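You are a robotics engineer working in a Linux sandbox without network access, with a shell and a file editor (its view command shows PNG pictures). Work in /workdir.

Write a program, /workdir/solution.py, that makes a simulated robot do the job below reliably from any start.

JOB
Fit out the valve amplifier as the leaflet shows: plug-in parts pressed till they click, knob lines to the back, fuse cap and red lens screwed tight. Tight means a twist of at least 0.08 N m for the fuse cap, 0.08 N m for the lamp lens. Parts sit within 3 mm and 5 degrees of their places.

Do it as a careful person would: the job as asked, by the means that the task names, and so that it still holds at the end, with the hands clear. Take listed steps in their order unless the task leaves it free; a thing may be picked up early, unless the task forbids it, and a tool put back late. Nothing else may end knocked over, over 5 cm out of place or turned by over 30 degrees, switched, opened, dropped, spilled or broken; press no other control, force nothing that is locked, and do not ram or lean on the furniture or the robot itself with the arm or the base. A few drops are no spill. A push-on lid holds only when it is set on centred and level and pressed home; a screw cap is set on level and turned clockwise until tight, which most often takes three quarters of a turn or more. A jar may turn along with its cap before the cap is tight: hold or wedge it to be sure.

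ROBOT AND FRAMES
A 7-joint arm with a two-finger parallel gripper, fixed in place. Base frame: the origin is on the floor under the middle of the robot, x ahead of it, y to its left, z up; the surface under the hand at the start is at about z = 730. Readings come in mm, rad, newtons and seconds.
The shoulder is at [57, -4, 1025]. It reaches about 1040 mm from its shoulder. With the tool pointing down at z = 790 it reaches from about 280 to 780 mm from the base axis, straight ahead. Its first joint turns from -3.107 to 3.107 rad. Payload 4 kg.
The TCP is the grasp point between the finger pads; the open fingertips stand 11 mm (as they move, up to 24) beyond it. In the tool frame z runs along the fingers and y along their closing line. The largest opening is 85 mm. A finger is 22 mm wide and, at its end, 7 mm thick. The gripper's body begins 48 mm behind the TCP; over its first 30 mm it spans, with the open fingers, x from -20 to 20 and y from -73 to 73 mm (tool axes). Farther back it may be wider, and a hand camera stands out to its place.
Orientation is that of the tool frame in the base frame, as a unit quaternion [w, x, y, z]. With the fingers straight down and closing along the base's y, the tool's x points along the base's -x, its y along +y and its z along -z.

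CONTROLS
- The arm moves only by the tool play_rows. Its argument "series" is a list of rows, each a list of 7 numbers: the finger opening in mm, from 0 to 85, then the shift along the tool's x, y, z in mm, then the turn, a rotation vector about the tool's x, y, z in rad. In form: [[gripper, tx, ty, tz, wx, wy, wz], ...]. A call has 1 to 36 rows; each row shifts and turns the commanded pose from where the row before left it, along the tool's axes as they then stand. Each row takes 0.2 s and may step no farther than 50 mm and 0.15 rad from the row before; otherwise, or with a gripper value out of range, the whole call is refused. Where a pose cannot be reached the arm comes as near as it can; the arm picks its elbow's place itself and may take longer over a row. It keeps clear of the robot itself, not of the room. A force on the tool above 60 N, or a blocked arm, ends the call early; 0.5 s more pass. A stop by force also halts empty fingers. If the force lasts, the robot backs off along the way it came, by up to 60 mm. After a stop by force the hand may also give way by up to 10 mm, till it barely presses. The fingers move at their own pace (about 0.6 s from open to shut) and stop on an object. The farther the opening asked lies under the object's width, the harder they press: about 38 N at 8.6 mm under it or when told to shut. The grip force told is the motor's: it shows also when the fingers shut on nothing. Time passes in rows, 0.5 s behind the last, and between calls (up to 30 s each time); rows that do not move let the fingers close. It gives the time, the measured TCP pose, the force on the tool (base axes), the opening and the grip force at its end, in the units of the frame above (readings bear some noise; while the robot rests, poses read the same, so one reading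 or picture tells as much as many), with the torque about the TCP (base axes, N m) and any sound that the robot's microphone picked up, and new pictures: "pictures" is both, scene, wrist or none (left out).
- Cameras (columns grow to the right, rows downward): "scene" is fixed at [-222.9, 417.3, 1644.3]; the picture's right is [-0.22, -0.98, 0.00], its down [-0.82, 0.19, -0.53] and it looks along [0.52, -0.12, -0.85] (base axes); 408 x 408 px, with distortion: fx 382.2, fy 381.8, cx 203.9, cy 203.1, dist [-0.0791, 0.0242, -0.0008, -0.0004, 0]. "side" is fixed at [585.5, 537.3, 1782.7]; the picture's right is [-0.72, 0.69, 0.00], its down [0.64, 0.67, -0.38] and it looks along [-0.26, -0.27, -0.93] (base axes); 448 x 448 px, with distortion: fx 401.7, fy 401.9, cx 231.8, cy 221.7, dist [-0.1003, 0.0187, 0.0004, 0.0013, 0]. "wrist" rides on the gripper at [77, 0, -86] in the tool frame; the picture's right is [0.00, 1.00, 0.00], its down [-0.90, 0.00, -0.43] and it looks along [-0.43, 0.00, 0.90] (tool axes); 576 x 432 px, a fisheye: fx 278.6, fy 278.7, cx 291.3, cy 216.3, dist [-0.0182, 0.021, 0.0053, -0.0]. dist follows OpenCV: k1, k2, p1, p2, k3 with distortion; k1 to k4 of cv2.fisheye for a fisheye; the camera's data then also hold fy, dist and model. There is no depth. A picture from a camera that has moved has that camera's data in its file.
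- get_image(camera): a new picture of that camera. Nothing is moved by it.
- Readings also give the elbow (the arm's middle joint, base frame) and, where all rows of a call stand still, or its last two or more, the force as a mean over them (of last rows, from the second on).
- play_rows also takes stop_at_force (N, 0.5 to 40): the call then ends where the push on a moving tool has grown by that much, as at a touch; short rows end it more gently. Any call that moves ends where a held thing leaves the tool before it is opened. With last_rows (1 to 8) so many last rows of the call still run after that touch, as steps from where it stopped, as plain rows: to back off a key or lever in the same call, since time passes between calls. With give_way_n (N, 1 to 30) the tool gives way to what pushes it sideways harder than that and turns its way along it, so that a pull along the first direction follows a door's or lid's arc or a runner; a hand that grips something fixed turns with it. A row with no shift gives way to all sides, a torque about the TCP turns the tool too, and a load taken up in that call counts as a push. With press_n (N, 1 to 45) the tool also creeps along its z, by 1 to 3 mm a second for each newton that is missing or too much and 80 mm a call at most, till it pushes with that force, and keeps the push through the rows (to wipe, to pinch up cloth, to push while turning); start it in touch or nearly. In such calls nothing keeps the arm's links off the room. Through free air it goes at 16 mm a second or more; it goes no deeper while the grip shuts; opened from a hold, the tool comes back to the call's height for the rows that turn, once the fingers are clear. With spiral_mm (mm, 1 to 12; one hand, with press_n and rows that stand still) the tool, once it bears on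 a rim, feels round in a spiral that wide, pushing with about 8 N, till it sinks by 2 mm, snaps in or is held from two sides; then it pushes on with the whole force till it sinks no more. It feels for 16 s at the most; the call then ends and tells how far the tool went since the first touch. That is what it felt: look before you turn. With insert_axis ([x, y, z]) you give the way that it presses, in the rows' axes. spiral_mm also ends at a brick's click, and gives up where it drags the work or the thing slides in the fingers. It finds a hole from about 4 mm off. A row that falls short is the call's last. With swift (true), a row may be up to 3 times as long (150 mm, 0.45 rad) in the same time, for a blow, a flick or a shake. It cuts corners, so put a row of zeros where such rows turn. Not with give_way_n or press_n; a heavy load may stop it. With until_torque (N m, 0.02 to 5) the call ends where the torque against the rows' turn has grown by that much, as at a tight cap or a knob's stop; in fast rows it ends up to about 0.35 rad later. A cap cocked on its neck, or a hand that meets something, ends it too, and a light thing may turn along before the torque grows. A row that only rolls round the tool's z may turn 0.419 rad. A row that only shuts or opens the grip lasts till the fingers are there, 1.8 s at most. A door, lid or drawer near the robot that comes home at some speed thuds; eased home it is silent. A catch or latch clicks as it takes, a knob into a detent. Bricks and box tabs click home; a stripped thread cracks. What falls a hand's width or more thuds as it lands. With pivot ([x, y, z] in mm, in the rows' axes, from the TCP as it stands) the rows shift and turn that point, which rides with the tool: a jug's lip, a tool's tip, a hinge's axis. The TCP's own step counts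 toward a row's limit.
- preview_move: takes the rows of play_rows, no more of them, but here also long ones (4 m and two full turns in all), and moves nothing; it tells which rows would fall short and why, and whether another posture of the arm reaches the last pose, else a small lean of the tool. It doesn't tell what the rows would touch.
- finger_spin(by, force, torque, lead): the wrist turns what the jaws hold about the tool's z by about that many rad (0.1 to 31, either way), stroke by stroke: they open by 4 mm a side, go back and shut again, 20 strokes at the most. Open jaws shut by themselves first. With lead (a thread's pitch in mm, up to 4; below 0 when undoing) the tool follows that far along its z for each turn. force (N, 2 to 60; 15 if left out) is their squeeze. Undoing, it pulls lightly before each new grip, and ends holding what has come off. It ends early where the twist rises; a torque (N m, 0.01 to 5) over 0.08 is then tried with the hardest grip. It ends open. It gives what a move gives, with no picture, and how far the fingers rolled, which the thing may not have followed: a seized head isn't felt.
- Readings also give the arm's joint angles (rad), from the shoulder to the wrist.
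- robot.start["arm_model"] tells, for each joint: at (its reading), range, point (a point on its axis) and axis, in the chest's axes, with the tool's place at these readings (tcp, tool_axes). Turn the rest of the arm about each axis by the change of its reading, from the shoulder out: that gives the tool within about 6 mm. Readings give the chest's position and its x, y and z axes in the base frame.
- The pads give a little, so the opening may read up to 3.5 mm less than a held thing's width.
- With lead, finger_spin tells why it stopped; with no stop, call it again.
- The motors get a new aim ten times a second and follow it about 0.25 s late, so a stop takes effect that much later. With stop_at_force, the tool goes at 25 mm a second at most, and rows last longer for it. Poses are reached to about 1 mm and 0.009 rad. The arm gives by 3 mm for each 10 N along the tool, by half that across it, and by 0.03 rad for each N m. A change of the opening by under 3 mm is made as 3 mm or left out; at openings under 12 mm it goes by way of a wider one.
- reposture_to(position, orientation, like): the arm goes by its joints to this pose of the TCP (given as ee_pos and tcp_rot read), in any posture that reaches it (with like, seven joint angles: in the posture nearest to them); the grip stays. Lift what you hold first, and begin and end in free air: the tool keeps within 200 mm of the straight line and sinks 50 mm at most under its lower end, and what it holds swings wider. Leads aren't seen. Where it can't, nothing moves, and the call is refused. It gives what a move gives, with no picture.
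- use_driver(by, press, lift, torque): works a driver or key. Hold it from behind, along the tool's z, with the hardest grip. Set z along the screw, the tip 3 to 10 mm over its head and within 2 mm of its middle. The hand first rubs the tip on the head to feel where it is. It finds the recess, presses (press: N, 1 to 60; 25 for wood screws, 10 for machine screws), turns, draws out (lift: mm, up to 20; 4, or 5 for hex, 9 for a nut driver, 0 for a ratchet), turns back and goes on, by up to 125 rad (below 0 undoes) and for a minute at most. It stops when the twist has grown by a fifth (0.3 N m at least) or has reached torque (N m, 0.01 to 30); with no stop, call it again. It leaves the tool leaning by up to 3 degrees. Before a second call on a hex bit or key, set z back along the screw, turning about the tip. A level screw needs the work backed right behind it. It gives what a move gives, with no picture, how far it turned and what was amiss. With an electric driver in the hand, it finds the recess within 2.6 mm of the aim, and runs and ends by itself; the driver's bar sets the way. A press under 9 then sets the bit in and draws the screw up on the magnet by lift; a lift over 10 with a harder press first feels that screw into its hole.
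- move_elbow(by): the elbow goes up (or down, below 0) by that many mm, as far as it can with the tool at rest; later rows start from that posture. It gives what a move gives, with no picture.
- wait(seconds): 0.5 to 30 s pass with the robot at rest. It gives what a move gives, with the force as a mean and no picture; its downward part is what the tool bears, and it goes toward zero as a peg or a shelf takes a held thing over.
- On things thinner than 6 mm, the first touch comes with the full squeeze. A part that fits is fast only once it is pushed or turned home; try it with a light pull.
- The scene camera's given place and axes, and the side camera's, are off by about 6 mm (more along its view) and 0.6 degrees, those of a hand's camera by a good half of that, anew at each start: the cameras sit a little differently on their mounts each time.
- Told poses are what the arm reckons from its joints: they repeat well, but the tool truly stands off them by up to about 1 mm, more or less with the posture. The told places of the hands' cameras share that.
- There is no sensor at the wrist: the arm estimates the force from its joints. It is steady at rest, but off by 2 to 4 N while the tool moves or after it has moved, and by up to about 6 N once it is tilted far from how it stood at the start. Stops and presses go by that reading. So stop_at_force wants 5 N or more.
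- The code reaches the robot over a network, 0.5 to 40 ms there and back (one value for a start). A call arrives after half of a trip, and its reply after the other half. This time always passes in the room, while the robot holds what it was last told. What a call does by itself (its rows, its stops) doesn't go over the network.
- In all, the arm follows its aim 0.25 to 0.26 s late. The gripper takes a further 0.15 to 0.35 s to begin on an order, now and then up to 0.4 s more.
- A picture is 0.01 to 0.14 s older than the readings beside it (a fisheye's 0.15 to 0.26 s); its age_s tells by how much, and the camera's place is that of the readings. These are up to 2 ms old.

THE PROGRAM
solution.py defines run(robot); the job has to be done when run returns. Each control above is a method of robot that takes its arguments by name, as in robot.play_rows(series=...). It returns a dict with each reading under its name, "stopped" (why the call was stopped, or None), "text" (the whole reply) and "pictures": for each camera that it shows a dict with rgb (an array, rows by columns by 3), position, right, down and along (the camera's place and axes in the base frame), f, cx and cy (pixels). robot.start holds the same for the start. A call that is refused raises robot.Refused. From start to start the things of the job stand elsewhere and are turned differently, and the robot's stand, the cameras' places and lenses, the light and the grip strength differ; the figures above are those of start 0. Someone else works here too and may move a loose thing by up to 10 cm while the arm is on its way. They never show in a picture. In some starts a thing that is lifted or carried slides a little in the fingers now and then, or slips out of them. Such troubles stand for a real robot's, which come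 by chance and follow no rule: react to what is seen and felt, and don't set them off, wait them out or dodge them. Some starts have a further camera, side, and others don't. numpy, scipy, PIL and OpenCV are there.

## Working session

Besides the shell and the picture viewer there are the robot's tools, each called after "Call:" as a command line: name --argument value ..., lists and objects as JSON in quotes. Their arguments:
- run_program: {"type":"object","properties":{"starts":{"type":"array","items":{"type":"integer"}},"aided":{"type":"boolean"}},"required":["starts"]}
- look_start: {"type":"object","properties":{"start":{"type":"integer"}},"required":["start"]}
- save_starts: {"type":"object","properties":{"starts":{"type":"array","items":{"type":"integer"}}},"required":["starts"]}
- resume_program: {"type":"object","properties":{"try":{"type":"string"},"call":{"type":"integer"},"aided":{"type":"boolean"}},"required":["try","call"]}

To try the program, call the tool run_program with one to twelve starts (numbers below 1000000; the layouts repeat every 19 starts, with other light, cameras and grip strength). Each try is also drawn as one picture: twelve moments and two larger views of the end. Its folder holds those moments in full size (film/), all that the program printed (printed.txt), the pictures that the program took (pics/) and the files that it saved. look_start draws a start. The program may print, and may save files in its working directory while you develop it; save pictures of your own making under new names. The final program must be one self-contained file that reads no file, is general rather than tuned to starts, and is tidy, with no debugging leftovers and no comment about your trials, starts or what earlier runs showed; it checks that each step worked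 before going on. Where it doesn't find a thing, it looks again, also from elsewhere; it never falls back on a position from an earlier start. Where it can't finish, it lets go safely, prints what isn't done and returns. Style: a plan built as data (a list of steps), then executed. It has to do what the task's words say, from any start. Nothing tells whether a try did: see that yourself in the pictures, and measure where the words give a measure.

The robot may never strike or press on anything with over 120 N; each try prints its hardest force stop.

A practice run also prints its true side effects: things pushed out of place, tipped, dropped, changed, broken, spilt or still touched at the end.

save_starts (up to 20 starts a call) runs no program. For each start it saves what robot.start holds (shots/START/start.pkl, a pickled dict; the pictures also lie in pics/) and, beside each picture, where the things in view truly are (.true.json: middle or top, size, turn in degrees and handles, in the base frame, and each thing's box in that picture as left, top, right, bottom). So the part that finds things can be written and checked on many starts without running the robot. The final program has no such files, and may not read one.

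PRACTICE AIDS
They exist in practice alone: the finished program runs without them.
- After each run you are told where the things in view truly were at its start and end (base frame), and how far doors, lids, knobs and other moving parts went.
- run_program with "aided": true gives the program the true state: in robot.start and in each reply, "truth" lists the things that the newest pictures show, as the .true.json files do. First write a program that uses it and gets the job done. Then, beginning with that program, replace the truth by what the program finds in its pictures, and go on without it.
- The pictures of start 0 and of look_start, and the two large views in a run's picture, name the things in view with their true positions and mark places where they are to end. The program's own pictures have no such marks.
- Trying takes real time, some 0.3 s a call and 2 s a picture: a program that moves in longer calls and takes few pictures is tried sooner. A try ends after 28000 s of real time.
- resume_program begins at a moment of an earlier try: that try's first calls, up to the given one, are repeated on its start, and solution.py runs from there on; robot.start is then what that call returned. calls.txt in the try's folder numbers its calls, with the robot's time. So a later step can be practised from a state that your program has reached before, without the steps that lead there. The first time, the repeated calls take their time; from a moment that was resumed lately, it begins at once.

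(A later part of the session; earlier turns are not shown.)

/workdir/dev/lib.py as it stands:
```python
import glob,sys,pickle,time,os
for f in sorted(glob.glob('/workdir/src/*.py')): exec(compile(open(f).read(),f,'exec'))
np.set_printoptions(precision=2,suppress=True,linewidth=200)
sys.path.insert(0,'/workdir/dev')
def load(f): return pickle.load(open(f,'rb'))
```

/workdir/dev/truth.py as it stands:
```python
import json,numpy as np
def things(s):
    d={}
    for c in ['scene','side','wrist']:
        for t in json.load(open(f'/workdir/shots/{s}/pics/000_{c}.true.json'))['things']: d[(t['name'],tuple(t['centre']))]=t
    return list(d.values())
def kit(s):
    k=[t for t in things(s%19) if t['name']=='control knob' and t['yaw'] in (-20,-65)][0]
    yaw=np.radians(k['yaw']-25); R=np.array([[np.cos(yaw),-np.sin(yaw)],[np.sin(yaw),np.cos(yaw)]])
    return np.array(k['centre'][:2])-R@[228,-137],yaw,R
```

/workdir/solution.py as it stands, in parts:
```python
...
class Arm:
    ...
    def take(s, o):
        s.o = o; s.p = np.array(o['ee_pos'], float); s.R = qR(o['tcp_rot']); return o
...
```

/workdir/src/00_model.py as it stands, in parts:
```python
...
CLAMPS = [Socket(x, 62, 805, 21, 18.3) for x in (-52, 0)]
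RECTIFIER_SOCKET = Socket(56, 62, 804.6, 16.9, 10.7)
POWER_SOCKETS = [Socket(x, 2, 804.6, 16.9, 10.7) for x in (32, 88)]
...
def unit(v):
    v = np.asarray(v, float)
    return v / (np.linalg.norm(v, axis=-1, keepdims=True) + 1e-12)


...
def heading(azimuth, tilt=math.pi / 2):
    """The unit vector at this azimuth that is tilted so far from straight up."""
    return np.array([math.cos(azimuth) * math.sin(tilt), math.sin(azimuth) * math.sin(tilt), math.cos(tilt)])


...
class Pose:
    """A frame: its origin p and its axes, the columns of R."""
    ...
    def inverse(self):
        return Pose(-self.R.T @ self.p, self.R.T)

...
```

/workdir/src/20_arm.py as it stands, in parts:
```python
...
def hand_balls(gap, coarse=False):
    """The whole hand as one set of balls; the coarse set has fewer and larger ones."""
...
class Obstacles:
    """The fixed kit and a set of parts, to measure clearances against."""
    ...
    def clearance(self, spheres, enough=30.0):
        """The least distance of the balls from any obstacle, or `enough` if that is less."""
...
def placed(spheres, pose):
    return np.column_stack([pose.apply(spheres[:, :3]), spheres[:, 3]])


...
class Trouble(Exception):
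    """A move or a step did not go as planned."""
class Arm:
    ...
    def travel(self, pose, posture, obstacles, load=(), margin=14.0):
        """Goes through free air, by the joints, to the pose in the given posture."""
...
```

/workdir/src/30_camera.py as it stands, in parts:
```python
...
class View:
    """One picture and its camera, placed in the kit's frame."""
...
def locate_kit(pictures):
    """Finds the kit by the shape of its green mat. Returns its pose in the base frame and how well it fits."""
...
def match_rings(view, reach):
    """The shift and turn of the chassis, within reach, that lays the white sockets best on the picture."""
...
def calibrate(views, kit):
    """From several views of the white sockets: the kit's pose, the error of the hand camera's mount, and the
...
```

View /workdir/v/a.png

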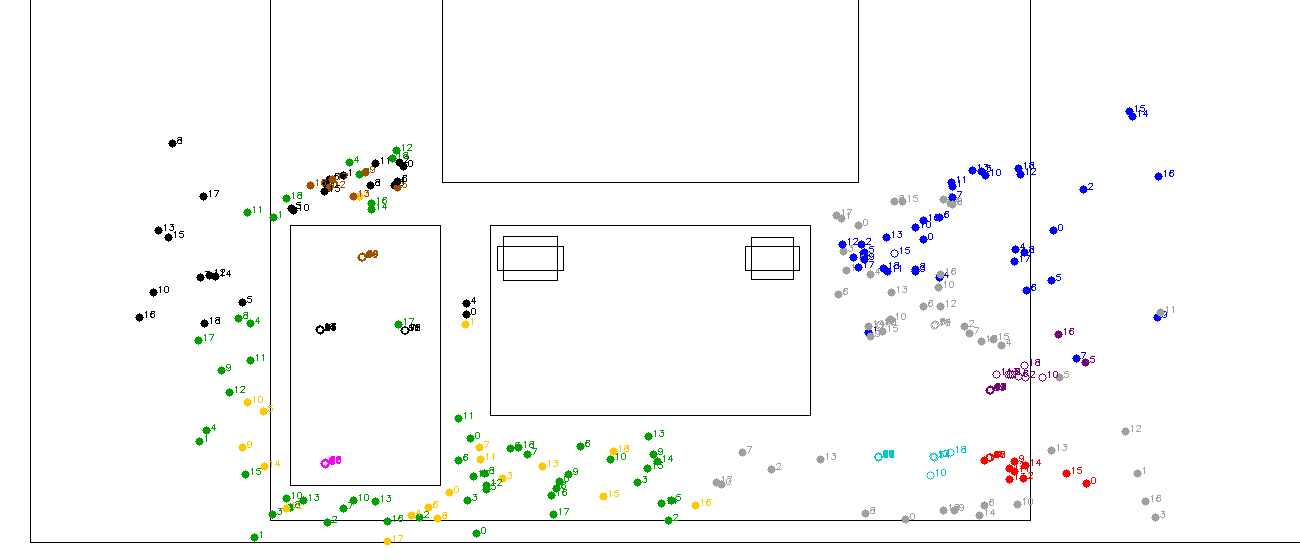

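```bash
cd /workdir; sed -i 's/62, 804.6, 16.9, 10.7)/62, 804.6, 16.9, 10.3)/; s/2, 804.6, 16.9, 10.7)/2, 804.6, 16.9, 10.3)/' src/00_model.py
cat > src/35_look.py <<'EOF'

# ---------------------------------------------------------------- looking

def looking_at(target, distance, azimuth, tilt, roll, lift=0.2):
    """The tool pose that sees the target from this distance and direction, `lift` rad above the picture's middle,
    with the picture's top toward the azimuth `roll`."""
    sight = -heading(azimuth, tilt)
    top = unit(heading(roll) - sight * (sight @ heading(roll)))
    along, down = sight * math.cos(lift) - top * math.sin(lift), -top * math.cos(lift) - sight * math.sin(lift)
    return Pose(target - distance * sight, np.column_stack([np.cross(down, along), down, along])) @ CAMERA_MOUNT.inverse()


class Eyes:
    """Takes pictures with the hand's camera."""

    def __init__(self, arm):
        self.arm = arm
        self.mount_error = None

    def snap(self):
        picture = self.arm.robot.get_image(camera='wrist')['pictures']['wrist']
        return View(picture, self.arm.kit, self.mount_error, self.arm.gap)

    def look(self, target, distance, obstacles, slant=(0.0, 0.0), roll=0.0, lift=0.2):
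        """A view of the target from about this distance, or the nearest one that the arm can take. The slant is the
        horizontal part of the direction from the target to the camera; the roll counts from the arm's outward line."""
        arm = self.arm
        target = np.asarray(target, float)
        outward = math.atan2(*(target - arm.shoulder)[1::-1])
        slants = [np.asarray(slant) + size * heading(outward + a)[:2]
                  for size in (0, 0.15, 0.3, 0.45, 0.6, 0.8) for a in (np.arange(8) * math.pi / 4 if size else [0])]
        options = sorted(((np.linalg.norm(s - slant) + (farther - 1) * 1.5 + abs(rolled) * 0.15, *s, farther, rolled)
                          for s in slants if np.linalg.norm(s) < 0.9
                          for farther in (1, 1.15, 1.3, 1.5) for rolled in (0, 0.6, -0.6, 1.2, -1.2)))
        hand, tried = hand_balls(round(arm.gap), coarse=True), 0
        for _, sx, sy, farther, rolled in options:
            pose = looking_at(target, distance * farther, math.atan2(sy, sx), math.asin(math.hypot(sx, sy)), outward + roll + rolled, lift)
            posture, cost = arm.posture([pose], arm.joints)
            if cost < 2 and obstacles.clearance(placed(hand, pose)) > 15:
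                try:
                    arm.travel(pose, posture, obstacles)
                    return self.snap()
                except Trouble:
                    tried += 1
                    if tried > 3:
                        break
        raise Trouble('that place cannot be looked at')

EOF
cat > dev/survey_run.py <<'EOF'
import pickle
def run(robot):
    arm = Arm(robot); eyes = Eyes(arm)
    arm.kit, fit = locate_kit([robot.start['pictures']['scene']])
    unknown = Obstacles(boxes=[(-560, 560, -222, 250, 730, 815), (-360, -210, -30, 95, 730, 860)])
    views = [eyes.look([0, 10, 803], 250, unknown)]
    shift, score = match_rings(views[0], 40); print('coarse', fit, shift.p, score)
    arm.kit = arm.kit @ shift
    for slant, roll in (((0, 0), 1.4), ((-0.45, -0.2), 0.5), ((0, -0.5), 0), ((0.45, -0.2), -0.5), ((0, 0), -1.4)):
        views.append(eyes.look([0, 10, 803], 215, unknown, slant, roll))
    arm.kit, eyes.mount_error, agree = calibrate(views, arm.kit)
    print('kit', arm.kit.p, math.degrees(math.atan2(arm.kit.R[1, 0], arm.kit.R[0, 0])), eyes.mount_error.p, agree, 't', arm.reading['t'])
    for x, y in ((90, -140), (270, -140), (450, -130), (450, 90), (270, 70), (-270, 70), (-450, 70), (-450, -130), (-270, -140), (-90, -140)):
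        views.append(eyes.look([x, y, 742], 250, unknown))
    T = {}
    for t in TRUTH: T[(t['name'], tuple(t['centre']))] = t
    pickle.dump(dict(kit=(arm.kit.p, arm.kit.R), mount=(eyes.mount_error.p, eyes.mount_error.R), pics=[v.picture for v in views], truth=list(T.values())), open('survey.pkl', 'wb'))
    print(len(T), [np.round(v.eye).tolist() for v in views])
TRUTH = []
def snap(self):
    o = self.arm.robot.get_image(camera='wrist'); TRUTH.extend(o.get('truth') or [])
    return View(o['pictures']['wrist'], self.arm.kit, self.mount_error, self.arm.gap)
Eyes.snap = snap
EOF
cat src/*.py dev/survey_run.py > solution.py
```

```text
(no output)
```

Call:
run_program --starts '[0,1]' --aided true

```text
start 0: the program ran to its end; ended at 69 s after 33 calls; force stops 0; side effects: none; picture: runs/014_start0/film.png
truly, at the start (base frame, mm): fuse middle [68.0, 486.0, 758.0], turned -45.0 degrees; small valve middle [222.0, 307.0, 752.0], turned 103.0 degrees; valve shield middle [614.0, 277.0, 756.0], turned -85.0 degrees; small valve middle [126.0, 329.0, 749.0], turned -78.0 degrees; valve shield middle [334.0, 190.0, 756.0], turned 142.0 degrees; small valve middle [189.0, 400.0, 752.0], turned -46.0 degrees; valve shield middle [439.0, 35.0, 756.0], turned 133.0 degrees; power valve middle [334.0, 640.0, 758.0], turned -61.0 degrees; power valve middle [274.0, 491.0, 758.0], turned 109.0 degrees; rectifier valve middle [266.0, 678.0, 762.0], turned 27.0 degrees; smoothing capacitor middle [650.0, 220.0, 760.0], turned -116.0 degrees; smoothing capacitor middle [748.0, 135.0, 747.0], turned -142.0 degrees; pilot lamp middle [136.0, 377.0, 748.0], turned 11.0 degrees; fuse cap middle [590.0, 67.0, 753.0], turned -45.0 degrees;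 lamp lens middle [593.0, -67.0, 742.0], turned 31.0 degrees; control knob middle [464.0, 99.0, 751.0], turned -20.0 degrees
truly, at the end (base frame, mm): fuse middle [68.0, 486.0, 758.0], turned -45.0 degrees; small valve middle [222.0, 307.0, 752.0], turned 103.0 degrees; valve shield middle [614.0, 277.0, 756.0], turned -85.0 degrees; small valve middle [126.0, 329.0, 749.0], turned -78.0 degrees; valve shield middle [334.0, 190.0, 756.0], turned 142.0 degrees; small valve middle [189.0, 400.0, 752.0], turned -46.0 degrees; valve shield middle [439.0, 35.0, 756.0], turned 133.0 degrees; power valve middle [334.0, 640.0, 758.0], turned -61.0 degrees; power valve middle [274.0, 491.0, 758.0], turned 109.0 degrees; rectifier valve middle [266.0, 678.0, 762.0], turned 27.0 degrees; smoothing capacitor middle [650.0, 220.0, 760.0], turned -116.0 degrees; smoothing capacitor middle [748.0, 135.0, 747.0], turned -142.0 degrees; pilot lamp middle [136.0, 377.0, 748.0], turned 11.0 degrees; fuse cap middle [590.0, 67.0, 753.0], turned -45.0 degrees; lamp lens middle [593.0, -67.0, 742.0], turned 31.0 degrees; control knob middle [464.0, 99.0, 751.0], turned -20.0 degrees
coarse 0.8200868982095836 [-9. 15.  0.] 1.2066859503587088
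kit [ 3.97923619e+02  3.56635397e+02 -1.76040574e-02] -45.147036137780084 [-1.97601077  3.18174039 -0.63423217] 0.7508680555555556 t 42.2
17 [[9.0, -5.0, 1054.0], [4.0, 11.0, 1019.0], [-96.0, -33.0, 991.0], [-2.0, -66.0, 1005.0], [96.0, -32.0, 993.0], [-2.0, 15.0, 1019.0], [88.0, -143.0, 993.0], [267.0, -143.0, 993.0], [447.0, -131.0, 993.0], [446.0, 89.0, 993.0], [266.0, 67.0, 993.0], [-288.0, 99.0, 992.0], [-449.0, 66.0, 993.0], [-449.0, -134.0, 994.0], [-269.0, -145.0, 993.0], [-91.0, -143.0, 994.0]]

start 1: the program ran to its end; ended at 70 s after 34 calls; force stops 0; side effects: none; picture: runs/014_start1/film.png
truly, at the start (base frame, mm): fuse middle [174.0, 521.0, 758.0], turned -45.0 degrees; small valve middle [72.0, 519.0, 740.0], turned -174.0 degrees; valve shield middle [713.0, 329.0, 756.0], turned -53.0 degrees; small valve middle [101.0, 626.0, 741.0], turned 128.0 degrees; valve shield middle [680.0, 289.0, 756.0], turned -115.0 degrees; small valve middle [312.0, 732.0, 752.0], turned 66.0 degrees; valve shield middle [742.0, -60.0, 744.0], turned -52.0 degrees; power valve middle [391.0, 712.0, 758.0], turned 93.0 degrees; power valve middle [325.0, 559.0, 790.0], turned -45.0 degrees; rectifier valve middle [346.0, 641.0, 799.0], turned -45.0 degrees; smoothing capacitor middle [651.0, 230.0, 760.0], turned 149.0 degrees; smoothing capacitor middle [814.0, 274.0, 760.0], turned -152.0 degrees; pilot lamp middle [372.0, 521.0, 748.0], turned -85.0 degrees; fuse cap middle [723.0, 98.0, 753.0], turned -57.0 degrees; lamp lens middle [643.0, 57.0, 754.0], turned -70.0 degrees; control knob middle [570.0, 135.0, 751.0], turned -20.0 degrees
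truly, at the end (base frame, mm): fuse middle [174.0, 521.0, 758.0], turned -45.0 degrees; small valve middle [72.0, 519.0, 740.0], turned -174.0 degrees; valve shield middle [713.0, 329.0, 756.0], turned -53.0 degrees; small valve middle [101.0, 626.0, 741.0], turned 128.0 degrees; valve shield middle [680.0, 289.0, 756.0], turned -115.0 degrees; small valve middle [312.0, 732.0, 752.0], turned 66.0 degrees; valve shield middle [742.0, -60.0, 744.0], turned -52.0 degrees; power valve middle [391.0, 712.0, 758.0], turned 93.0 degrees; power valve middle [325.0, 559.0, 790.0], turned -45.0 degrees; rectifier valve middle [346.0, 641.0, 799.0], turned -45.0 degrees; smoothing capacitor middle [651.0, 230.0, 760.0], turned 149.0 degrees; smoothing capacitor middle [814.0, 274.0, 760.0], turned -152.0 degrees; pilot lamp middle [372.0, 521.0, 748.0], turned -85.0 degrees; fuse cap middle [723.0, 98.0, 753.0], turned -57.0 degrees; lamp lens middle [643.0, 57.0, 754.0], turned -70.0 degrees; control knob middle [570.0, 135.0, 751.0], turned -20.0 degrees
coarse 0.8157589981522072 [-10. -14.   0.] 1.135956366856893
kit [ 5.05830199e+02  3.91603972e+02 -5.39500911e-02] -45.04805641328388 [-0.82130497 -0.79256447  1.04101427] 0.7018229166666666 t 42.6
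17 [[7.0, 24.0, 1052.0], [-2.0, 9.0, 1017.0], [-99.0, -33.0, 988.0], [-3.0, -97.0, 989.0], [94.0, -33.0, 990.0], [-1.0, 10.0, 1017.0], [90.0, -140.0, 991.0], [271.0, -140.0, 991.0], [451.0, -129.0, 991.0], [450.0, 91.0, 991.0], [269.0, 70.0, 992.0], [-284.0, 105.0, 989.0], [-451.0, 69.0, 991.0], [-450.0, -131.0, 992.0], [-270.0, -140.0, 992.0], [-90.0, -140.0, 991.0]]
```

```bash
cd /workdir; sed -i "/print(len(T)/d; s/; print('coarse', fit, shift.p, score)//; s/    print('kit'.*/    print('%.2f %.2f' % (math.degrees(math.atan2(arm.kit.R[1, 0], arm.kit.R[0, 0])), agree))/" dev/survey_run.py; cat src/*.py dev/survey_run.py > solution.py
```

```text
(no output)
```

Call:
run_program --starts '[2,3,4,5,6,7,8,9,13,14,16,17]' --aided true

```text
start 2: the program ran to its end; ended at 72 s after 34 calls; force stops 0; side effects: none; picture: runs/015_start2/film.png
truly, at the start (base frame, mm): fuse middle [210.0, 415.0, 758.0], turned -45.0 degrees; small valve middle [169.0, 372.0, 752.0], turned -104.0 degrees; valve shield middle [521.0, 96.0, 756.0], turned -110.0 degrees; small valve middle [238.0, 311.0, 752.0], turned 170.0 degrees; valve shield middle [833.0, 165.0, 756.0], turned -82.0 degrees; small valve middle [412.0, 132.0, 752.0], turned 103.0 degrees; valve shield middle [759.0, 60.0, 756.0], turned -49.0 degrees; power valve middle [300.0, 513.0, 790.0], turned -45.0 degrees; power valve middle [475.0, 576.0, 758.0], turned -127.0 degrees; rectifier valve middle [382.0, 535.0, 799.0], turned -45.0 degrees; smoothing capacitor middle [743.0, 191.0, 760.0], turned 110.0 degrees; smoothing capacitor middle [939.0, 73.0, 748.0], turned -155.0 degrees; pilot lamp middle [423.0, 580.0, 748.0], turned 3.0 degrees; fuse cap middle [766.0, -19.0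, 753.0], turned -94.0 degrees; lamp lens middle [693.0, -89.0, 753.0], turned -132.0 degrees; control knob middle [605.0, 29.0, 751.0], turned -20.0 degrees
truly, at the end (base frame, mm): fuse middle [210.0, 415.0, 758.0], turned -45.0 degrees; small valve middle [169.0, 372.0, 752.0], turned -104.0 degrees; valve shield middle [521.0, 96.0, 756.0], turned -110.0 degrees; small valve middle [238.0, 311.0, 752.0], turned 170.0 degrees; valve shield middle [833.0, 165.0, 756.0], turned -82.0 degrees; small valve middle [412.0, 132.0, 752.0], turned 103.0 degrees; valve shield middle [759.0, 60.0, 756.0], turned -49.0 degrees; power valve middle [300.0, 513.0, 790.0], turned -45.0 degrees; power valve middle [475.0, 576.0, 758.0], turned -127.0 degrees; rectifier valve middle [382.0, 535.0, 799.0], turned -45.0 degrees; smoothing capacitor middle [743.0, 191.0, 760.0], turned 110.0 degrees; smoothing capacitor middle [939.0, 73.0, 748.0], turned -155.0 degrees; pilot lamp middle [423.0, 580.0, 748.0], turned 3.0 degrees; fuse cap middle [766.0, -19.0, 753.0], turned -94.0 degrees; lamp lens middle [693.0, -89.0, 753.0], turned -132.0 degrees; control knob middle [605.0, 29.0, 751.0], turned -20.0 degrees
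-45.09 0.66

start 3: the program ran to its end; ended at 66 s after 33 calls; force stops 0; side effects: none; picture: runs/015_start3/film.png
truly, at the start (base frame, mm): fuse middle [210.0, 486.0, 758.0], turned -45.0 degrees; small valve middle [136.0, 486.0, 752.0], turned 26.0 degrees; valve shield middle [726.0, 269.0, 756.0], turned -63.0 degrees; small valve middle [284.0, 359.0, 752.0], turned -70.0 degrees; valve shield middle [739.0, 152.0, 774.0], turned -45.0 degrees; small valve middle [417.0, 251.0, 752.0], turned -72.0 degrees; valve shield middle [759.0, -140.0, 744.0], turned -52.0 degrees; power valve middle [408.0, 683.0, 758.0], turned -88.0 degrees; power valve middle [455.0, 633.0, 758.0], turned -72.0 degrees; rectifier valve middle [382.0, 605.0, 799.0], turned -45.0 degrees; smoothing capacitor middle [763.0, 204.0, 760.0], turned -28.0 degrees; smoothing capacitor middle [880.0, 228.0, 760.0], turned -135.0 degrees; pilot lamp middle [324.0, 349.0, 748.0], turned -115.0 degrees; fuse cap middle [755.0, 65.0, 753.0], turned -66.0 degrees; lamp lens middle [684.0, 20.0, 757.0], turned -45.0 degrees; control knob middle [605.0, 99.0, 751.0], turned -20.0 degrees
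truly, at the end (base frame, mm): fuse middle [210.0, 486.0, 758.0], turned -45.0 degrees; small valve middle [136.0, 486.0, 752.0], turned 26.0 degrees; valve shield middle [726.0, 269.0, 756.0], turned -63.0 degrees; small valve middle [284.0, 359.0, 752.0], turned -70.0 degrees; valve shield middle [739.0, 152.0, 774.0], turned -45.0 degrees; small valve middle [417.0, 251.0, 752.0], turned -72.0 degrees; valve shield middle [759.0, -140.0, 744.0], turned -52.0 degrees; power valve middle [408.0, 683.0, 758.0], turned -88.0 degrees; power valve middle [455.0, 633.0, 758.0], turned -72.0 degrees; rectifier valve middle [382.0, 605.0, 799.0], turned -45.0 degrees; smoothing capacitor middle [763.0, 204.0, 760.0], turned -28.0 degrees; smoothing capacitor middle [880.0, 228.0, 760.0], turned -135.0 degrees; pilot lamp middle [324.0, 349.0, 748.0], turned -115.0 degrees; fuse cap middle [755.0, 65.0, 753.0], turned -66.0 degrees; lamp lens middle [684.0, 20.0, 757.0], turned -45.0 degrees; control knob middle [605.0, 99.0, 751.0], turned -20.0 degrees
-44.80 0.59

start 4: the program ran to its end; ended at 73 s after 35 calls; force stops 0; side effects: none; picture: runs/015_start4/film.png
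truly, at the start (base frame, mm): fuse middle [442.0, 495.0, 758.0], turned -90.0 degrees; small valve middle [582.0, 570.0, 740.0], turned 91.0 degrees; valve shield middle [631.0, -50.0, 756.0], turned 2.0 degrees; small valve middle [742.0, 471.0, 752.0], turned -61.0 degrees; valve shield middle [702.0, -130.0, 756.0], turned 69.0 degrees; small valve middle [475.0, 614.0, 741.0], turned -90.0 degrees; valve shield middle [560.0, -181.0, 756.0], turned 76.0 degrees; power valve middle [575.0, 500.0, 790.0], turned -90.0 degrees; power valve middle [602.0, 354.0, 758.0], turned 9.0 degrees; rectifier valve middle [648.0, 458.0, 799.0], turned -90.0 degrees; smoothing capacitor middle [628.0, -119.0, 760.0], turned -83.0 degrees; smoothing capacitor middle [656.0, -195.0, 759.0], turned 159.0 degrees; pilot lamp middle [390.0, 409.0, 748.0], turned -108.0 degrees; fuse cap middle [515.0, -170.0, 753.0], turned -90.0 degrees; lamp lens middle [448.0, -170.0, 757.0], turned -90.0 degrees; control knob middle [448.0, -58.0, 751.0], turned -65.0 degrees
truly, at the end (base frame, mm): fuse middle [442.0, 495.0, 758.0], turned -90.0 degrees; small valve middle [582.0, 570.0, 740.0], turned 91.0 degrees; valve shield middle [631.0, -50.0, 756.0], turned 2.0 degrees; small valve middle [742.0, 471.0, 752.0], turned -61.0 degrees; valve shield middle [702.0, -130.0, 756.0], turned 69.0 degrees; small valve middle [475.0, 614.0, 741.0], turned -90.0 degrees; valve shield middle [560.0, -181.0, 756.0], turned 76.0 degrees; power valve middle [575.0, 500.0, 790.0], turned -90.0 degrees; power valve middle [602.0, 354.0, 758.0], turned 9.0 degrees; rectifier valve middle [648.0, 458.0, 799.0], turned -90.0 degrees; smoothing capacitor middle [628.0, -119.0, 760.0], turned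 -83.0 degrees; smoothing capacitor middle [656.0, -195.0, 759.0], turned 159.0 degrees; pilot lamp middle [390.0, 409.0, 748.0], turned -108.0 degrees; fuse cap middle [515.0, -170.0, 753.0], turned -90.0 degrees; lamp lens middle [448.0, -170.0, 757.0], turned -90.0 degrees; control knob middle [448.0, -58.0, 751.0], turned -65.0 degrees
-89.99 0.73

start 5: the program ran to its end; ended at 68 s after 32 calls; force stops 0; side effects: none; picture: runs/015_start5/film.png
truly, at the start (base frame, mm): small valve middle [245.0, 330.0, 752.0], turned 176.0 degrees; valve shield middle [594.0, 156.0, 774.0], turned -45.0 degrees; small valve middle [199.0, 318.0, 753.0], turned 9.0 degrees; valve shield middle [633.0, 117.0, 774.0], turned -45.0 degrees; small valve middle [322.0, 179.0, 752.0], turned 123.0 degrees; valve shield middle [683.0, -8.0, 750.0], turned -163.0 degrees; power valve middle [159.0, 623.0, 746.0], turned 144.0 degrees; power valve middle [260.0, 654.0, 758.0], turned 41.0 degrees; rectifier valve middle [350.0, 594.0, 762.0], turned 18.0 degrees; smoothing capacitor middle [634.0, 218.0, 760.0], turned 15.0 degrees; smoothing capacitor middle [747.0, 66.0, 753.0], turned -7.0 degrees; pilot lamp middle [97.0, 531.0, 736.0], turned 163.0 degrees; fuse cap middle [713.0, -16.0, 741.0], turned -148.0 degrees; lamp lens middle [578.0, -16.0, 757.0], turned -45.0 degrees; control knob middle [499.0, 64.0, 751.0], turned -20.0 degrees; control knob middle [539.0, 24.0, 751.0], turned -85.0 degrees
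truly, at the end (base frame, mm): fuse middle [104.0, 450.0, 758.0], turned -45.0 degrees; small valve middle [245.0, 330.0, 752.0], turned 176.0 degrees; valve shield middle [594.0, 156.0, 774.0], turned -45.0 degrees; small valve middle [199.0, 318.0, 753.0], turned 9.0 degrees; valve shield middle [633.0, 117.0, 774.0], turned -45.0 degrees; small valve middle [322.0, 179.0, 752.0], turned 123.0 degrees; valve shield middle [683.0, -8.0, 750.0], turned -163.0 degrees; power valve middle [159.0, 623.0, 746.0], turned 144.0 degrees; power valve middle [260.0, 654.0, 758.0], turned 41.0 degrees; rectifier valve middle [350.0, 594.0, 762.0], turned 18.0 degrees; smoothing capacitor middle [634.0, 218.0, 760.0], turned 15.0 degrees; smoothing capacitor middle [747.0, 66.0, 753.0], turned -7.0 degrees; pilot lamp middle [97.0, 531.0, 736.0], turned 163.0 degrees; fuse cap middle [713.0, -16.0, 741.0], turned -148.0 degrees; lamp lens middle [578.0, -16.0, 757.0], turned -45.0 degrees; control knob middle [499.0, 64.0, 751.0], turned -20.0 degrees
-44.89 0.71

start 6: the program ran to its end; ended at 71 s after 35 calls; force stops 0; side effects: none; picture: runs/015_start6/film.png
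truly, at the start (base frame, mm): fuse middle [174.0, 450.0, 758.0], turned -45.0 degrees; small valve middle [271.0, 358.0, 752.0], turned 127.0 degrees; valve shield middle [657.0, 207.0, 756.0], turned 139.0 degrees; small valve middle [321.0, 269.0, 752.0], turned 153.0 degrees; valve shield middle [709.0, 138.0, 756.0], turned 148.0 degrees; small valve middle [367.0, 282.0, 752.0], turned 52.0 degrees; valve shield middle [611.0, -46.0, 756.0], turned -174.0 degrees; power valve middle [425.0, 598.0, 758.0], turned 22.0 degrees; power valve middle [378.0, 648.0, 758.0], turned -18.0 degrees; rectifier valve middle [346.0, 570.0, 799.0], turned -45.0 degrees; smoothing capacitor middle [783.0, 190.0, 760.0], turned -139.0 degrees; smoothing capacitor middle [793.0, 77.0, 759.0], turned -143.0 degrees; pilot lamp middle [216.0, 346.0, 748.0], turned 161.0 degrees; fuse cap middle [726.0, 22.0, 753.0], turned 90.0 degrees; lamp lens middle [649.0, -15.0, 757.0], turned -45.0 degrees; control knob middle [570.0, 64.0, 751.0], turned -20.0 degrees
truly, at the end (base frame, mm): fuse middle [174.0, 450.0, 758.0], turned -45.0 degrees; small valve middle [271.0, 358.0, 752.0], turned 127.0 degrees; valve shield middle [657.0, 207.0, 756.0], turned 139.0 degrees; small valve middle [321.0, 269.0, 752.0], turned 153.0 degrees; valve shield middle [709.0, 138.0, 756.0], turned 148.0 degrees; small valve middle [367.0, 282.0, 752.0], turned 52.0 degrees; valve shield middle [611.0, -46.0, 756.0], turned -174.0 degrees; power valve middle [425.0, 598.0, 758.0], turned 22.0 degrees; power valve middle [378.0, 648.0, 758.0], turned -18.0 degrees; rectifier valve middle [346.0, 570.0, 799.0], turned -45.0 degrees; smoothing capacitor middle [783.0, 190.0, 760.0], turned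 -139.0 degrees; smoothing capacitor middle [793.0, 77.0, 759.0], turned -143.0 degrees; pilot lamp middle [216.0, 346.0, 748.0], turned 161.0 degrees; fuse cap middle [726.0, 22.0, 753.0], turned 90.0 degrees; lamp lens middle [649.0, -15.0, 757.0], turned -45.0 degrees; control knob middle [570.0, 64.0, 751.0], turned -20.0 degrees
-45.22 0.70

start 7: the program ran to its end; ended at 71 s after 34 calls; force stops 0; side effects: none; picture: runs/015_start7/film.png
truly, at the start (base frame, mm): fuse middle [492.0, 295.0, 758.0], turned -90.0 degrees; small valve middle [447.0, 277.0, 753.0], turned 157.0 degrees; valve shield middle [503.0, -122.0, 756.0], turned 164.0 degrees; small valve middle [501.0, 93.0, 752.0], turned -36.0 degrees; valve shield middle [697.0, -243.0, 756.0], turned -53.0 degrees; small valve middle [780.0, 261.0, 752.0], turned -122.0 degrees; valve shield middle [622.0, -349.0, 756.0], turned -106.0 degrees; power valve middle [678.0, 420.0, 746.0], turned -108.0 degrees; power valve middle [625.0, 215.0, 790.0], turned -90.0 degrees; rectifier valve middle [698.0, 258.0, 799.0], turned -90.0 degrees; smoothing capacitor middle [758.0, -332.0, 760.0], turned 116.0 degrees; smoothing capacitor middle [597.0, -456.0, 748.0], turned 20.0 degrees; pilot lamp middle [508.0, 141.0, 748.0], turned 177.0 degrees; fuse cap middle [565.0, -370.0, 753.0], turned -90.0 degrees; lamp lens middle [498.0, -370.0, 757.0], turned -90.0 degrees; control knob middle [498.0, -258.0, 751.0], turned -65.0 degrees
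truly, at the end (base frame, mm): fuse middle [492.0, 295.0, 758.0], turned -90.0 degrees; small valve middle [447.0, 277.0, 753.0], turned 157.0 degrees; valve shield middle [503.0, -122.0, 756.0], turned 164.0 degrees; small valve middle [501.0, 93.0, 752.0], turned -36.0 degrees; valve shield middle [697.0, -243.0, 756.0], turned -53.0 degrees; small valve middle [780.0, 261.0, 752.0], turned -122.0 degrees; valve shield middle [622.0, -349.0, 756.0], turned -106.0 degrees; power valve middle [678.0, 420.0, 746.0], turned -108.0 degrees; power valve middle [625.0, 215.0, 790.0], turned -90.0 degrees; rectifier valve middle [698.0, 258.0, 799.0], turned -90.0 degrees; smoothing capacitor middle [758.0, -332.0, 760.0], turned 116.0 degrees; smoothing capacitor middle [597.0, -456.0, 748.0], turned 20.0 degrees; pilot lamp middle [508.0, 141.0, 748.0], turned 177.0 degrees; fuse cap middle [565.0, -370.0, 753.0], turned -90.0 degrees; lamp lens middle [498.0, -370.0, 757.0], turned -90.0 degrees; control knob middle [498.0, -258.0, 751.0], turned -65.0 degrees
-90.04 0.67

start 8: the program ran to its end; ended at 75 s after 34 calls; force stops 0; side effects: none; picture: runs/015_start8/film.png
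truly, at the start (base frame, mm): fuse middle [175.0, 380.0, 758.0], turned -45.0 degrees; small valve middle [280.0, 259.0, 752.0], turned -129.0 degrees; valve shield middle [762.0, 162.0, 756.0], turned 170.0 degrees; small valve middle [119.0, 373.0, 752.0], turned -143.0 degrees; valve shield middle [801.0, 119.0, 756.0], turned 160.0 degrees; small valve middle [216.0, 543.0, 740.0], turned 112.0 degrees; valve shield middle [521.0, -38.0, 756.0], turned -155.0 degrees; power valve middle [293.0, 714.0, 746.0], turned 103.0 degrees; power valve middle [403.0, 544.0, 758.0], turned -106.0 degrees; rectifier valve middle [346.0, 499.0, 799.0], turned -45.0 degrees; smoothing capacitor middle [729.0, 99.0, 760.0], turned -127.0 degrees; smoothing capacitor middle [818.0, 34.0, 759.0], turned 165.0 degrees; pilot lamp middle [215.0, 261.0, 748.0], turned -124.0 degrees; fuse cap middle [697.0, -39.0, 753.0], turned -45.0 degrees; lamp lens middle [649.0, -86.0, 757.0], turned -45.0 degrees; control knob middle [570.0, -7.0, 751.0], turned -20.0 degrees
truly, at the end (base frame, mm): fuse middle [175.0, 380.0, 758.0], turned -45.0 degrees; small valve middle [280.0, 259.0, 752.0], turned -129.0 degrees; valve shield middle [762.0, 162.0, 756.0], turned 170.0 degrees; small valve middle [119.0, 373.0, 752.0], turned -143.0 degrees; valve shield middle [801.0, 119.0, 756.0], turned 160.0 degrees; small valve middle [216.0, 543.0, 740.0], turned 112.0 degrees; valve shield middle [521.0, -38.0, 756.0], turned -155.0 degrees; power valve middle [293.0, 714.0, 746.0], turned 103.0 degrees; power valve middle [403.0, 544.0, 758.0], turned -106.0 degrees; rectifier valve middle [346.0, 499.0, 799.0], turned -45.0 degrees; smoothing capacitor middle [729.0, 99.0, 760.0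], turned -127.0 degrees; smoothing capacitor middle [818.0, 34.0, 759.0], turned 165.0 degrees; pilot lamp middle [215.0, 261.0, 748.0], turned -124.0 degrees; fuse cap middle [697.0, -39.0, 753.0], turned -45.0 degrees; lamp lens middle [649.0, -86.0, 757.0], turned -45.0 degrees; control knob middle [570.0, -7.0, 751.0], turned -20.0 degrees
-45.21 0.66

start 9: the program ran to its end; ended at 71 s after 34 calls; force stops 0; side effects: none; picture: runs/015_start9/film.png
truly, at the start (base frame, mm): fuse middle [210.0, 486.0, 758.0], turned -45.0 degrees; small valve middle [202.0, 624.0, 741.0], turned -74.0 degrees; valve shield middle [685.0, 190.0, 756.0], turned 162.0 degrees; small valve middle [374.0, 305.0, 752.0], turned -85.0 degrees; valve shield middle [739.0, 152.0, 774.0], turned -45.0 degrees; small valve middle [448.0, 260.0, 752.0], turned -22.0 degrees; valve shield middle [621.0, 7.0, 756.0], turned 1.0 degrees; power valve middle [300.0, 583.0, 790.0], turned -45.0 degrees; power valve middle [360.0, 523.0, 790.0], turned -45.0 degrees; rectifier valve middle [444.0, 663.0, 762.0], turned 97.0 degrees; smoothing capacitor middle [735.0, 248.0, 760.0], turned 45.0 degrees; smoothing capacitor middle [901.0, 0.0, 748.0], turned -68.0 degrees; pilot lamp middle [162.0, 555.0, 736.0], turned -68.0 degrees; fuse cap middle [757.0, 63.0, 753.0], turned 106.0 degrees; lamp lens middle [698.0, -1.0, 754.0], turned -126.0 degrees; control knob middle [605.0, 99.0, 751.0], turned -20.0 degrees
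truly, at the end (base frame, mm): fuse middle [210.0, 486.0, 758.0], turned -45.0 degrees; small valve middle [202.0, 624.0, 741.0], turned -74.0 degrees; valve shield middle [685.0, 190.0, 756.0], turned 162.0 degrees; small valve middle [374.0, 305.0, 752.0], turned -85.0 degrees; valve shield middle [739.0, 152.0, 774.0], turned -45.0 degrees; small valve middle [448.0, 260.0, 752.0], turned -22.0 degrees; valve shield middle [621.0, 7.0, 756.0], turned 1.0 degrees; power valve middle [300.0, 583.0, 790.0], turned -45.0 degrees; power valve middle [360.0, 523.0, 790.0], turned -45.0 degrees; rectifier valve middle [444.0, 663.0, 762.0], turned 97.0 degrees; smoothing capacitor middle [735.0, 248.0, 760.0], turned 45.0 degrees; smoothing capacitor middle [901.0, 0.0, 748.0], turned -68.0 degrees; pilot lamp middle [162.0, 555.0, 736.0], turned -68.0 degrees; fuse cap middle [757.0, 63.0, 753.0], turned 106.0 degrees; lamp lens middle [698.0, -1.0, 754.0], turned -126.0 degrees; control knob middle [605.0, 99.0, 751.0], turned -20.0 degrees
-44.89 0.70

start 13: the program ran to its end; ended at 70 s after 34 calls; force stops 0; side effects: none; picture: runs/015_start13/film.png
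truly, at the start (base frame, mm): fuse middle [210.0, 415.0, 758.0], turned -45.0 degrees; small valve middle [218.0, 353.0, 752.0], turned -124.0 degrees; valve shield middle [731.0, 136.0, 756.0], turned 170.0 degrees; small valve middle [457.0, 206.0, 752.0], turned 41.0 degrees; valve shield middle [563.0, 68.0, 756.0], turned -123.0 degrees; small valve middle [168.0, 405.0, 752.0], turned 39.0 degrees; valve shield middle [732.0, -89.0, 751.0], turned -111.0 degrees; power valve middle [300.0, 513.0, 790.0], turned -45.0 degrees; power valve middle [256.0, 698.0, 746.0], turned 115.0 degrees; rectifier valve middle [418.0, 584.0, 762.0], turned 70.0 degrees; smoothing capacitor middle [766.0, 178.0, 760.0], turned -163.0 degrees; smoothing capacitor middle [874.0, 165.0, 760.0], turned 64.0 degrees; pilot lamp middle [361.0, 260.0, 748.0], turned -149.0 degrees; fuse cap middle [732.0, -3.0, 753.0], turned -45.0 degrees; lamp lens middle [682.0, -80.0, 753.0], turned 20.0 degrees; control knob middle [605.0, 29.0, 751.0], turned -20.0 degrees
truly, at the end (base frame, mm): fuse middle [210.0, 415.0, 758.0], turned -45.0 degrees; small valve middle [218.0, 353.0, 752.0], turned -124.0 degrees; valve shield middle [731.0, 136.0, 756.0], turned 170.0 degrees; small valve middle [457.0, 206.0, 752.0], turned 41.0 degrees; valve shield middle [563.0, 68.0, 756.0], turned -123.0 degrees; small valve middle [168.0, 405.0, 752.0], turned 39.0 degrees; valve shield middle [732.0, -89.0, 751.0], turned -111.0 degrees; power valve middle [300.0, 513.0, 790.0], turned -45.0 degrees; power valve middle [256.0, 698.0, 746.0], turned 115.0 degrees; rectifier valve middle [418.0, 584.0, 762.0], turned 70.0 degrees; smoothing capacitor middle [766.0, 178.0, 760.0], turned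 -163.0 degrees; smoothing capacitor middle [874.0, 165.0, 760.0], turned 64.0 degrees; pilot lamp middle [361.0, 260.0, 748.0], turned -149.0 degrees; fuse cap middle [732.0, -3.0, 753.0], turned -45.0 degrees; lamp lens middle [682.0, -80.0, 753.0], turned 20.0 degrees; control knob middle [605.0, 29.0, 751.0], turned -20.0 degrees
-45.29 0.63

start 14: the program ran to its end; ended at 71 s after 34 calls; force stops 0; side effects: none; picture: runs/015_start14/film.png
truly, at the start (base frame, mm): small valve middle [422.0, 562.0, 752.0], turned -157.0 degrees; valve shield middle [691.0, 128.0, 756.0], turned -83.0 degrees; small valve middle [419.0, 149.0, 752.0], turned -168.0 degrees; valve shield middle [739.0, 82.0, 774.0], turned -45.0 degrees; small valve middle [446.0, 182.0, 752.0], turned -129.0 degrees; valve shield middle [635.0, -84.0, 756.0], turned 168.0 degrees; power valve middle [300.0, 513.0, 790.0], turned -45.0 degrees; power valve middle [264.0, 625.0, 746.0], turned 125.0 degrees; rectifier valve middle [382.0, 535.0, 799.0], turned -45.0 degrees; smoothing capacitor middle [729.0, 187.0, 760.0], turned -80.0 degrees; smoothing capacitor middle [1026.0, 90.0, 748.0], turned -2.0 degrees; pilot lamp middle [165.0, 456.0, 742.0], turned -2.0 degrees; fuse cap middle [732.0, -3.0, 753.0], turned -45.0 degrees; lamp lens middle [703.0, -81.0, 754.0], turned 105.0 degrees; control knob middle [605.0, 29.0, 751.0], turned -20.0 degrees; control knob middle [645.0, -11.0, 751.0], turned -85.0 degrees
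truly, at the end (base frame, mm): fuse middle [210.0, 415.0, 758.0], turned -45.0 degrees; small valve middle [422.0, 562.0, 752.0], turned -157.0 degrees; valve shield middle [691.0, 128.0, 756.0], turned -83.0 degrees; small valve middle [419.0, 149.0, 752.0], turned -168.0 degrees; valve shield middle [739.0, 82.0, 774.0], turned -45.0 degrees; small valve middle [446.0, 182.0, 752.0], turned -129.0 degrees; valve shield middle [635.0, -84.0, 756.0], turned 168.0 degrees; power valve middle [300.0, 513.0, 790.0], turned -45.0 degrees; power valve middle [264.0, 625.0, 746.0], turned 125.0 degrees; rectifier valve middle [382.0, 535.0, 799.0], turned -45.0 degrees; smoothing capacitor middle [729.0, 187.0, 760.0], turned -80.0 degrees; smoothing capacitor middle [1026.0, 90.0, 748.0], turned -2.0 degrees; pilot lamp middle [165.0, 456.0, 742.0], turned -2.0 degrees; fuse cap middle [732.0, -3.0, 753.0], turned -45.0 degrees; lamp lens middle [703.0, -81.0, 754.0], turned 105.0 degrees; control knob middle [605.0, 29.0, 751.0], turned -20.0 degrees
-44.80 0.62

start 16: the program ran to its end; ended at 69 s after 32 calls; force stops 0; side effects: none; picture: runs/015_start16/film.png
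truly, at the start (base frame, mm): fuse middle [104.0, 450.0, 758.0], turned -45.0 degrees; small valve middle [241.0, 268.0, 753.0], turned 11.0 degrees; valve shield middle [594.0, 156.0, 774.0], turned -45.0 degrees; small valve middle [320.0, 601.0, 752.0], turned 24.0 degrees; valve shield middle [672.0, 149.0, 756.0], turned -145.0 degrees; small valve middle [107.0, 365.0, 752.0], turned 80.0 degrees; valve shield middle [657.0, -157.0, 744.0], turned -45.0 degrees; power valve middle [75.0, 685.0, 746.0], turned 133.0 degrees; power valve middle [254.0, 488.0, 790.0], turned -45.0 degrees; rectifier valve middle [290.0, 657.0, 762.0], turned 54.0 degrees; smoothing capacitor middle [698.0, 199.0, 760.0], turned -112.0 degrees; smoothing capacitor middle [896.0, 64.0, 748.0], turned -39.0 degrees; pilot lamp middle [336.0, 159.0, 748.0], turned -94.0 degrees; fuse cap middle [713.0, 23.0, 741.0], turned 48.0 degrees; lamp lens middle [578.0, -15.0, 757.0], turned -45.0 degrees; control knob middle [499.0, 64.0, 751.0], turned -20.0 degrees
truly, at the end (base frame, mm): fuse middle [104.0, 450.0, 758.0], turned -45.0 degrees; small valve middle [241.0, 268.0, 753.0], turned 11.0 degrees; valve shield middle [594.0, 156.0, 774.0], turned -45.0 degrees; small valve middle [320.0, 601.0, 752.0], turned 24.0 degrees; valve shield middle [672.0, 149.0, 756.0], turned -145.0 degrees; small valve middle [107.0, 365.0, 752.0], turned 80.0 degrees; valve shield middle [657.0, -157.0, 744.0], turned -45.0 degrees; power valve middle [75.0, 685.0, 746.0], turned 133.0 degrees; power valve middle [254.0, 488.0, 790.0], turned -45.0 degrees; rectifier valve middle [290.0, 657.0, 762.0], turned 54.0 degrees; smoothing capacitor middle [698.0, 199.0, 760.0], turned -112.0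 degrees; smoothing capacitor middle [896.0, 64.0, 748.0], turned -39.0 degrees; pilot lamp middle [336.0, 159.0, 748.0], turned -94.0 degrees; fuse cap middle [713.0, 23.0, 741.0], turned 48.0 degrees; lamp lens middle [578.0, -15.0, 757.0], turned -45.0 degrees; control knob middle [499.0, 64.0, 751.0], turned -20.0 degrees
-45.02 0.70

start 17: the program ran to its end; ended at 68 s after 34 calls; force stops 0; side effects: none; picture: runs/015_start17/film.png
truly, at the start (base frame, mm): small valve middle [335.0, 217.0, 752.0], turned 132.0 degrees; valve shield middle [747.0, 228.0, 756.0], turned -167.0 degrees; small valve middle [207.0, 591.0, 741.0], turned 121.0 degrees; valve shield middle [473.0, 124.0, 756.0], turned -103.0 degrees; small valve middle [360.0, 461.0, 770.0], turned -103.0 degrees; valve shield middle [760.0, 37.0, 756.0], turned 156.0 degrees; power valve middle [301.0, 513.0, 790.0], turned -45.0 degrees; power valve middle [312.0, 689.0, 746.0], turned -68.0 degrees; rectifier valve middle [415.0, 610.0, 764.0], turned 56.0 degrees; smoothing capacitor middle [725.0, 176.0, 760.0], turned -135.0 degrees; smoothing capacitor middle [840.0, 70.0, 759.0], turned 65.0 degrees; pilot lamp middle [199.0, 315.0, 736.0], turned 63.0 degrees; fuse cap middle [732.0, -4.0, 753.0], turned -45.0 degrees; lamp lens middle [684.0, -51.0, 757.0], turned -45.0 degrees; control knob middle [605.0, 28.0, 751.0], turned -20.0 degrees; control knob middle [645.0, -11.0, 751.0], turned -85.0 degrees
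truly, at the end (base frame, mm): fuse middle [210.0, 415.0, 758.0], turned -45.0 degrees; small valve middle [335.0, 217.0, 752.0], turned 132.0 degrees; valve shield middle [747.0, 228.0, 756.0], turned -167.0 degrees; small valve middle [207.0, 591.0, 741.0], turned 121.0 degrees; valve shield middle [473.0, 124.0, 756.0], turned -103.0 degrees; small valve middle [360.0, 461.0, 770.0], turned -103.0 degrees; valve shield middle [760.0, 37.0, 756.0], turned 156.0 degrees; power valve middle [301.0, 513.0, 790.0], turned -45.0 degrees; power valve middle [312.0, 689.0, 746.0], turned -68.0 degrees; rectifier valve middle [415.0, 610.0, 764.0], turned 56.0 degrees; smoothing capacitor middle [725.0, 176.0, 760.0], turned -135.0 degrees; smoothing capacitor middle [840.0, 70.0, 759.0], turned 65.0 degrees; pilot lamp middle [199.0, 315.0, 736.0], turned 63.0 degrees; fuse cap middle [732.0, -4.0, 753.0], turned -45.0 degrees; lamp lens middle [684.0, -51.0, 757.0], turned -45.0 degrees; control knob middle [605.0, 28.0, 751.0], turned -20.0 degrees
-45.58 0.62
```

```bash
cd /workdir; mkdir -p data; for s in 0 1; do cp runs/014_start$s/survey.pkl data/s$s.pkl; done; for d in runs/015_start*; do cp $d/survey.pkl data/s${d##*start}.pkl; done
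cat > /tmp/t.py <<'EOF'
exec(open('/workdir/dev/lib.py').read())
import truth
for s in [0,1,2,3,4,5,6,7,8,9,13,14,16,17]:
    d=load(f'data/s{s}.pkl'); kit=Pose(*d['kit'])
    for sel in ([0,1,2,3,4,5],[0,1,2,3,4,5,6,15],[1,2,4,5,6,10,11,15]):
        vs=[View(d['pics'][i],kit,gap=85) for i in sel]
        k,m,ag=calibrate(vs,kit); print(s,k.p[:2]-truth.kit(s)[0],'%.2f'%np.degrees(np.arctan2(k.R[1,0],k.R[0,0])),np.degrees(Rotation.from_matrix(m.R).as_rotvec()),'%.2f'%ag,end=' | ')
    print(m.p)
    d['kit']=(k.p,k.R); d['mount']=(m.p,m.R); pickle.dump(d,open(f'data/s{s}.pkl','wb'))
EOF
python /tmp/t.py
```

```text
0 [-1.73 -0.46] -45.13 [-0.3  -0.1  -0.07] 0.75 | 0 [-1.68 -0.48] -44.90 [-0.33 -0.08 -0.32] 0.66 | 0 [-1.72 -0.48] -44.89 [-0.17 -0.04 -0.31] 0.50 | [-2.    3.71 -0.22]
1 [ 0.18 -1.48] -45.04 [-0.24  0.11  0.06] 0.70 | 1 [ 0.21 -1.51] -44.81 [-0.28  0.11 -0.18] 0.61 | 1 [ 0.19 -1.48] -44.90 [-0.15  0.11 -0.09] 0.46 | [-0.72 -0.47  1.37]
2 [ 0.16 -0.79] -45.10 [-0.2   0.09 -0.03] 0.66 | 2 [ 0.2  -0.81] -44.94 [-0.19  0.11 -0.19] 0.58 | 2 [ 0.19 -0.83] -44.91 [-0.25  0.2  -0.19] 0.49 | [ 2.88  1.69 -1.52]
3 [-0.37  0.92] -44.79 [-0.05 -0.   -0.02] 0.60 | 3 [-0.47  0.91] -45.00 [-0.05 -0.17  0.2 ] 0.52 | 3 [-0.32  0.88] -44.98 [-0.15 -0.05  0.22] 0.46 | [ 2.39 -1.03  2.93]
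4 [-0.61 -0.52] -89.99 [ 0.17  0.38 -0.06] 0.73 | 4 [-0.65 -0.54] -89.91 [ 0.25  0.44 -0.11] 0.63 | 4 [-0.59 -0.58] -89.90 [ 0.28  0.62 -0.07] 0.50 | [ 0.02  1.64 -0.21]
5 [0.94 0.23] -44.88 [0.18 0.21 0.1 ] 0.70 | 5 [0.92 0.26] -44.94 [0.13 0.09 0.13] 0.60 | 5 [1.   0.31] -45.02 [0.06 0.1  0.17] 0.44 | [-0.02  2.3   4.17]
6 [0.48 0.28] -45.22 [-0.02 -0.01 -0.04] 0.71 | 6 [0.52 0.25] -44.97 [-0.    0.08 -0.29] 0.63 | 6 [0.5  0.31] -44.93 [ 0.09  0.11 -0.32] 0.50 | [-0.89 -1.08 -0.72]
7 [-0.16 -0.56] -90.02 [0.04 0.05 0.  ] 0.68 | 7 [-0.26 -0.54] -89.87 [ 0.09  0.04 -0.14] 0.59 | 7 [-0.28 -0.57] -89.86 [ 0.02  0.21 -0.1 ] 0.46 | [ 0.26 -1.64 -2.55]
8 [-0.03  0.27] -45.21 [-0.13 -0.23 -0.2 ] 0.66 | 8 [0.   0.17] -44.99 [-0.08 -0.19 -0.43] 0.57 | 8 [0.16 0.12] -45.02 [-0.17 -0.06 -0.33] 0.47 | [-5.51 -1.19  1.95]
9 [-0.26  0.03] -44.89 [0.03 0.25 0.08] 0.70 | 9 [-0.27 -0.01] -44.69 [ 0.11  0.11 -0.16] 0.61 | 9 [-0.28 -0.04] -44.80 [ 0.16  0.19 -0.05] 0.50 | [ 3.7  -2.51 -1.12]
13 [-0.43 -1.85] -45.28 [-0.28 -0.09 -0.12] 0.64 | 13 [-0.35 -1.92] -44.77 [-0.27 -0.01 -0.64] 0.55 | 13 [-0.42 -1.79] -45.30 [ 0.03 -0.15 -0.19] 0.39 | [-1.05  0.37  4.9 ]
14 [-0.66 -0.58] -44.80 [-0.03  0.23 -0.1 ] 0.62 | 14 [-0.67 -0.52] -45.03 [-0.15  0.33  0.15] 0.54 | 14 [-0.57 -0.49] -45.04 [-0.24  0.25  0.14] 0.45 | [ 2.59 -2.5   4.03]
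16 [-0.43  0.94] -45.02 [-0.28  0.19 -0.03] 0.70 | 16 [-0.44  0.92] -44.91 [-0.35  0.15 -0.15] 0.61 | 16 [-0.45  0.9 ] -44.87 [-0.38  0.18 -0.13] 0.47 | [1.48 0.73 2.18]
17 [ 0.7  -0.15] -45.58 [-0.28  0.27  0.13] 0.62 | 17 [ 0.92 -0.2 ] -45.07 [-0.31  0.56 -0.38] 0.53 | 17 [ 0.81 -0.16] -45.16 [-0.17  0.63 -0.28] 0.43 | [-3.02  3.97  2.21]
```

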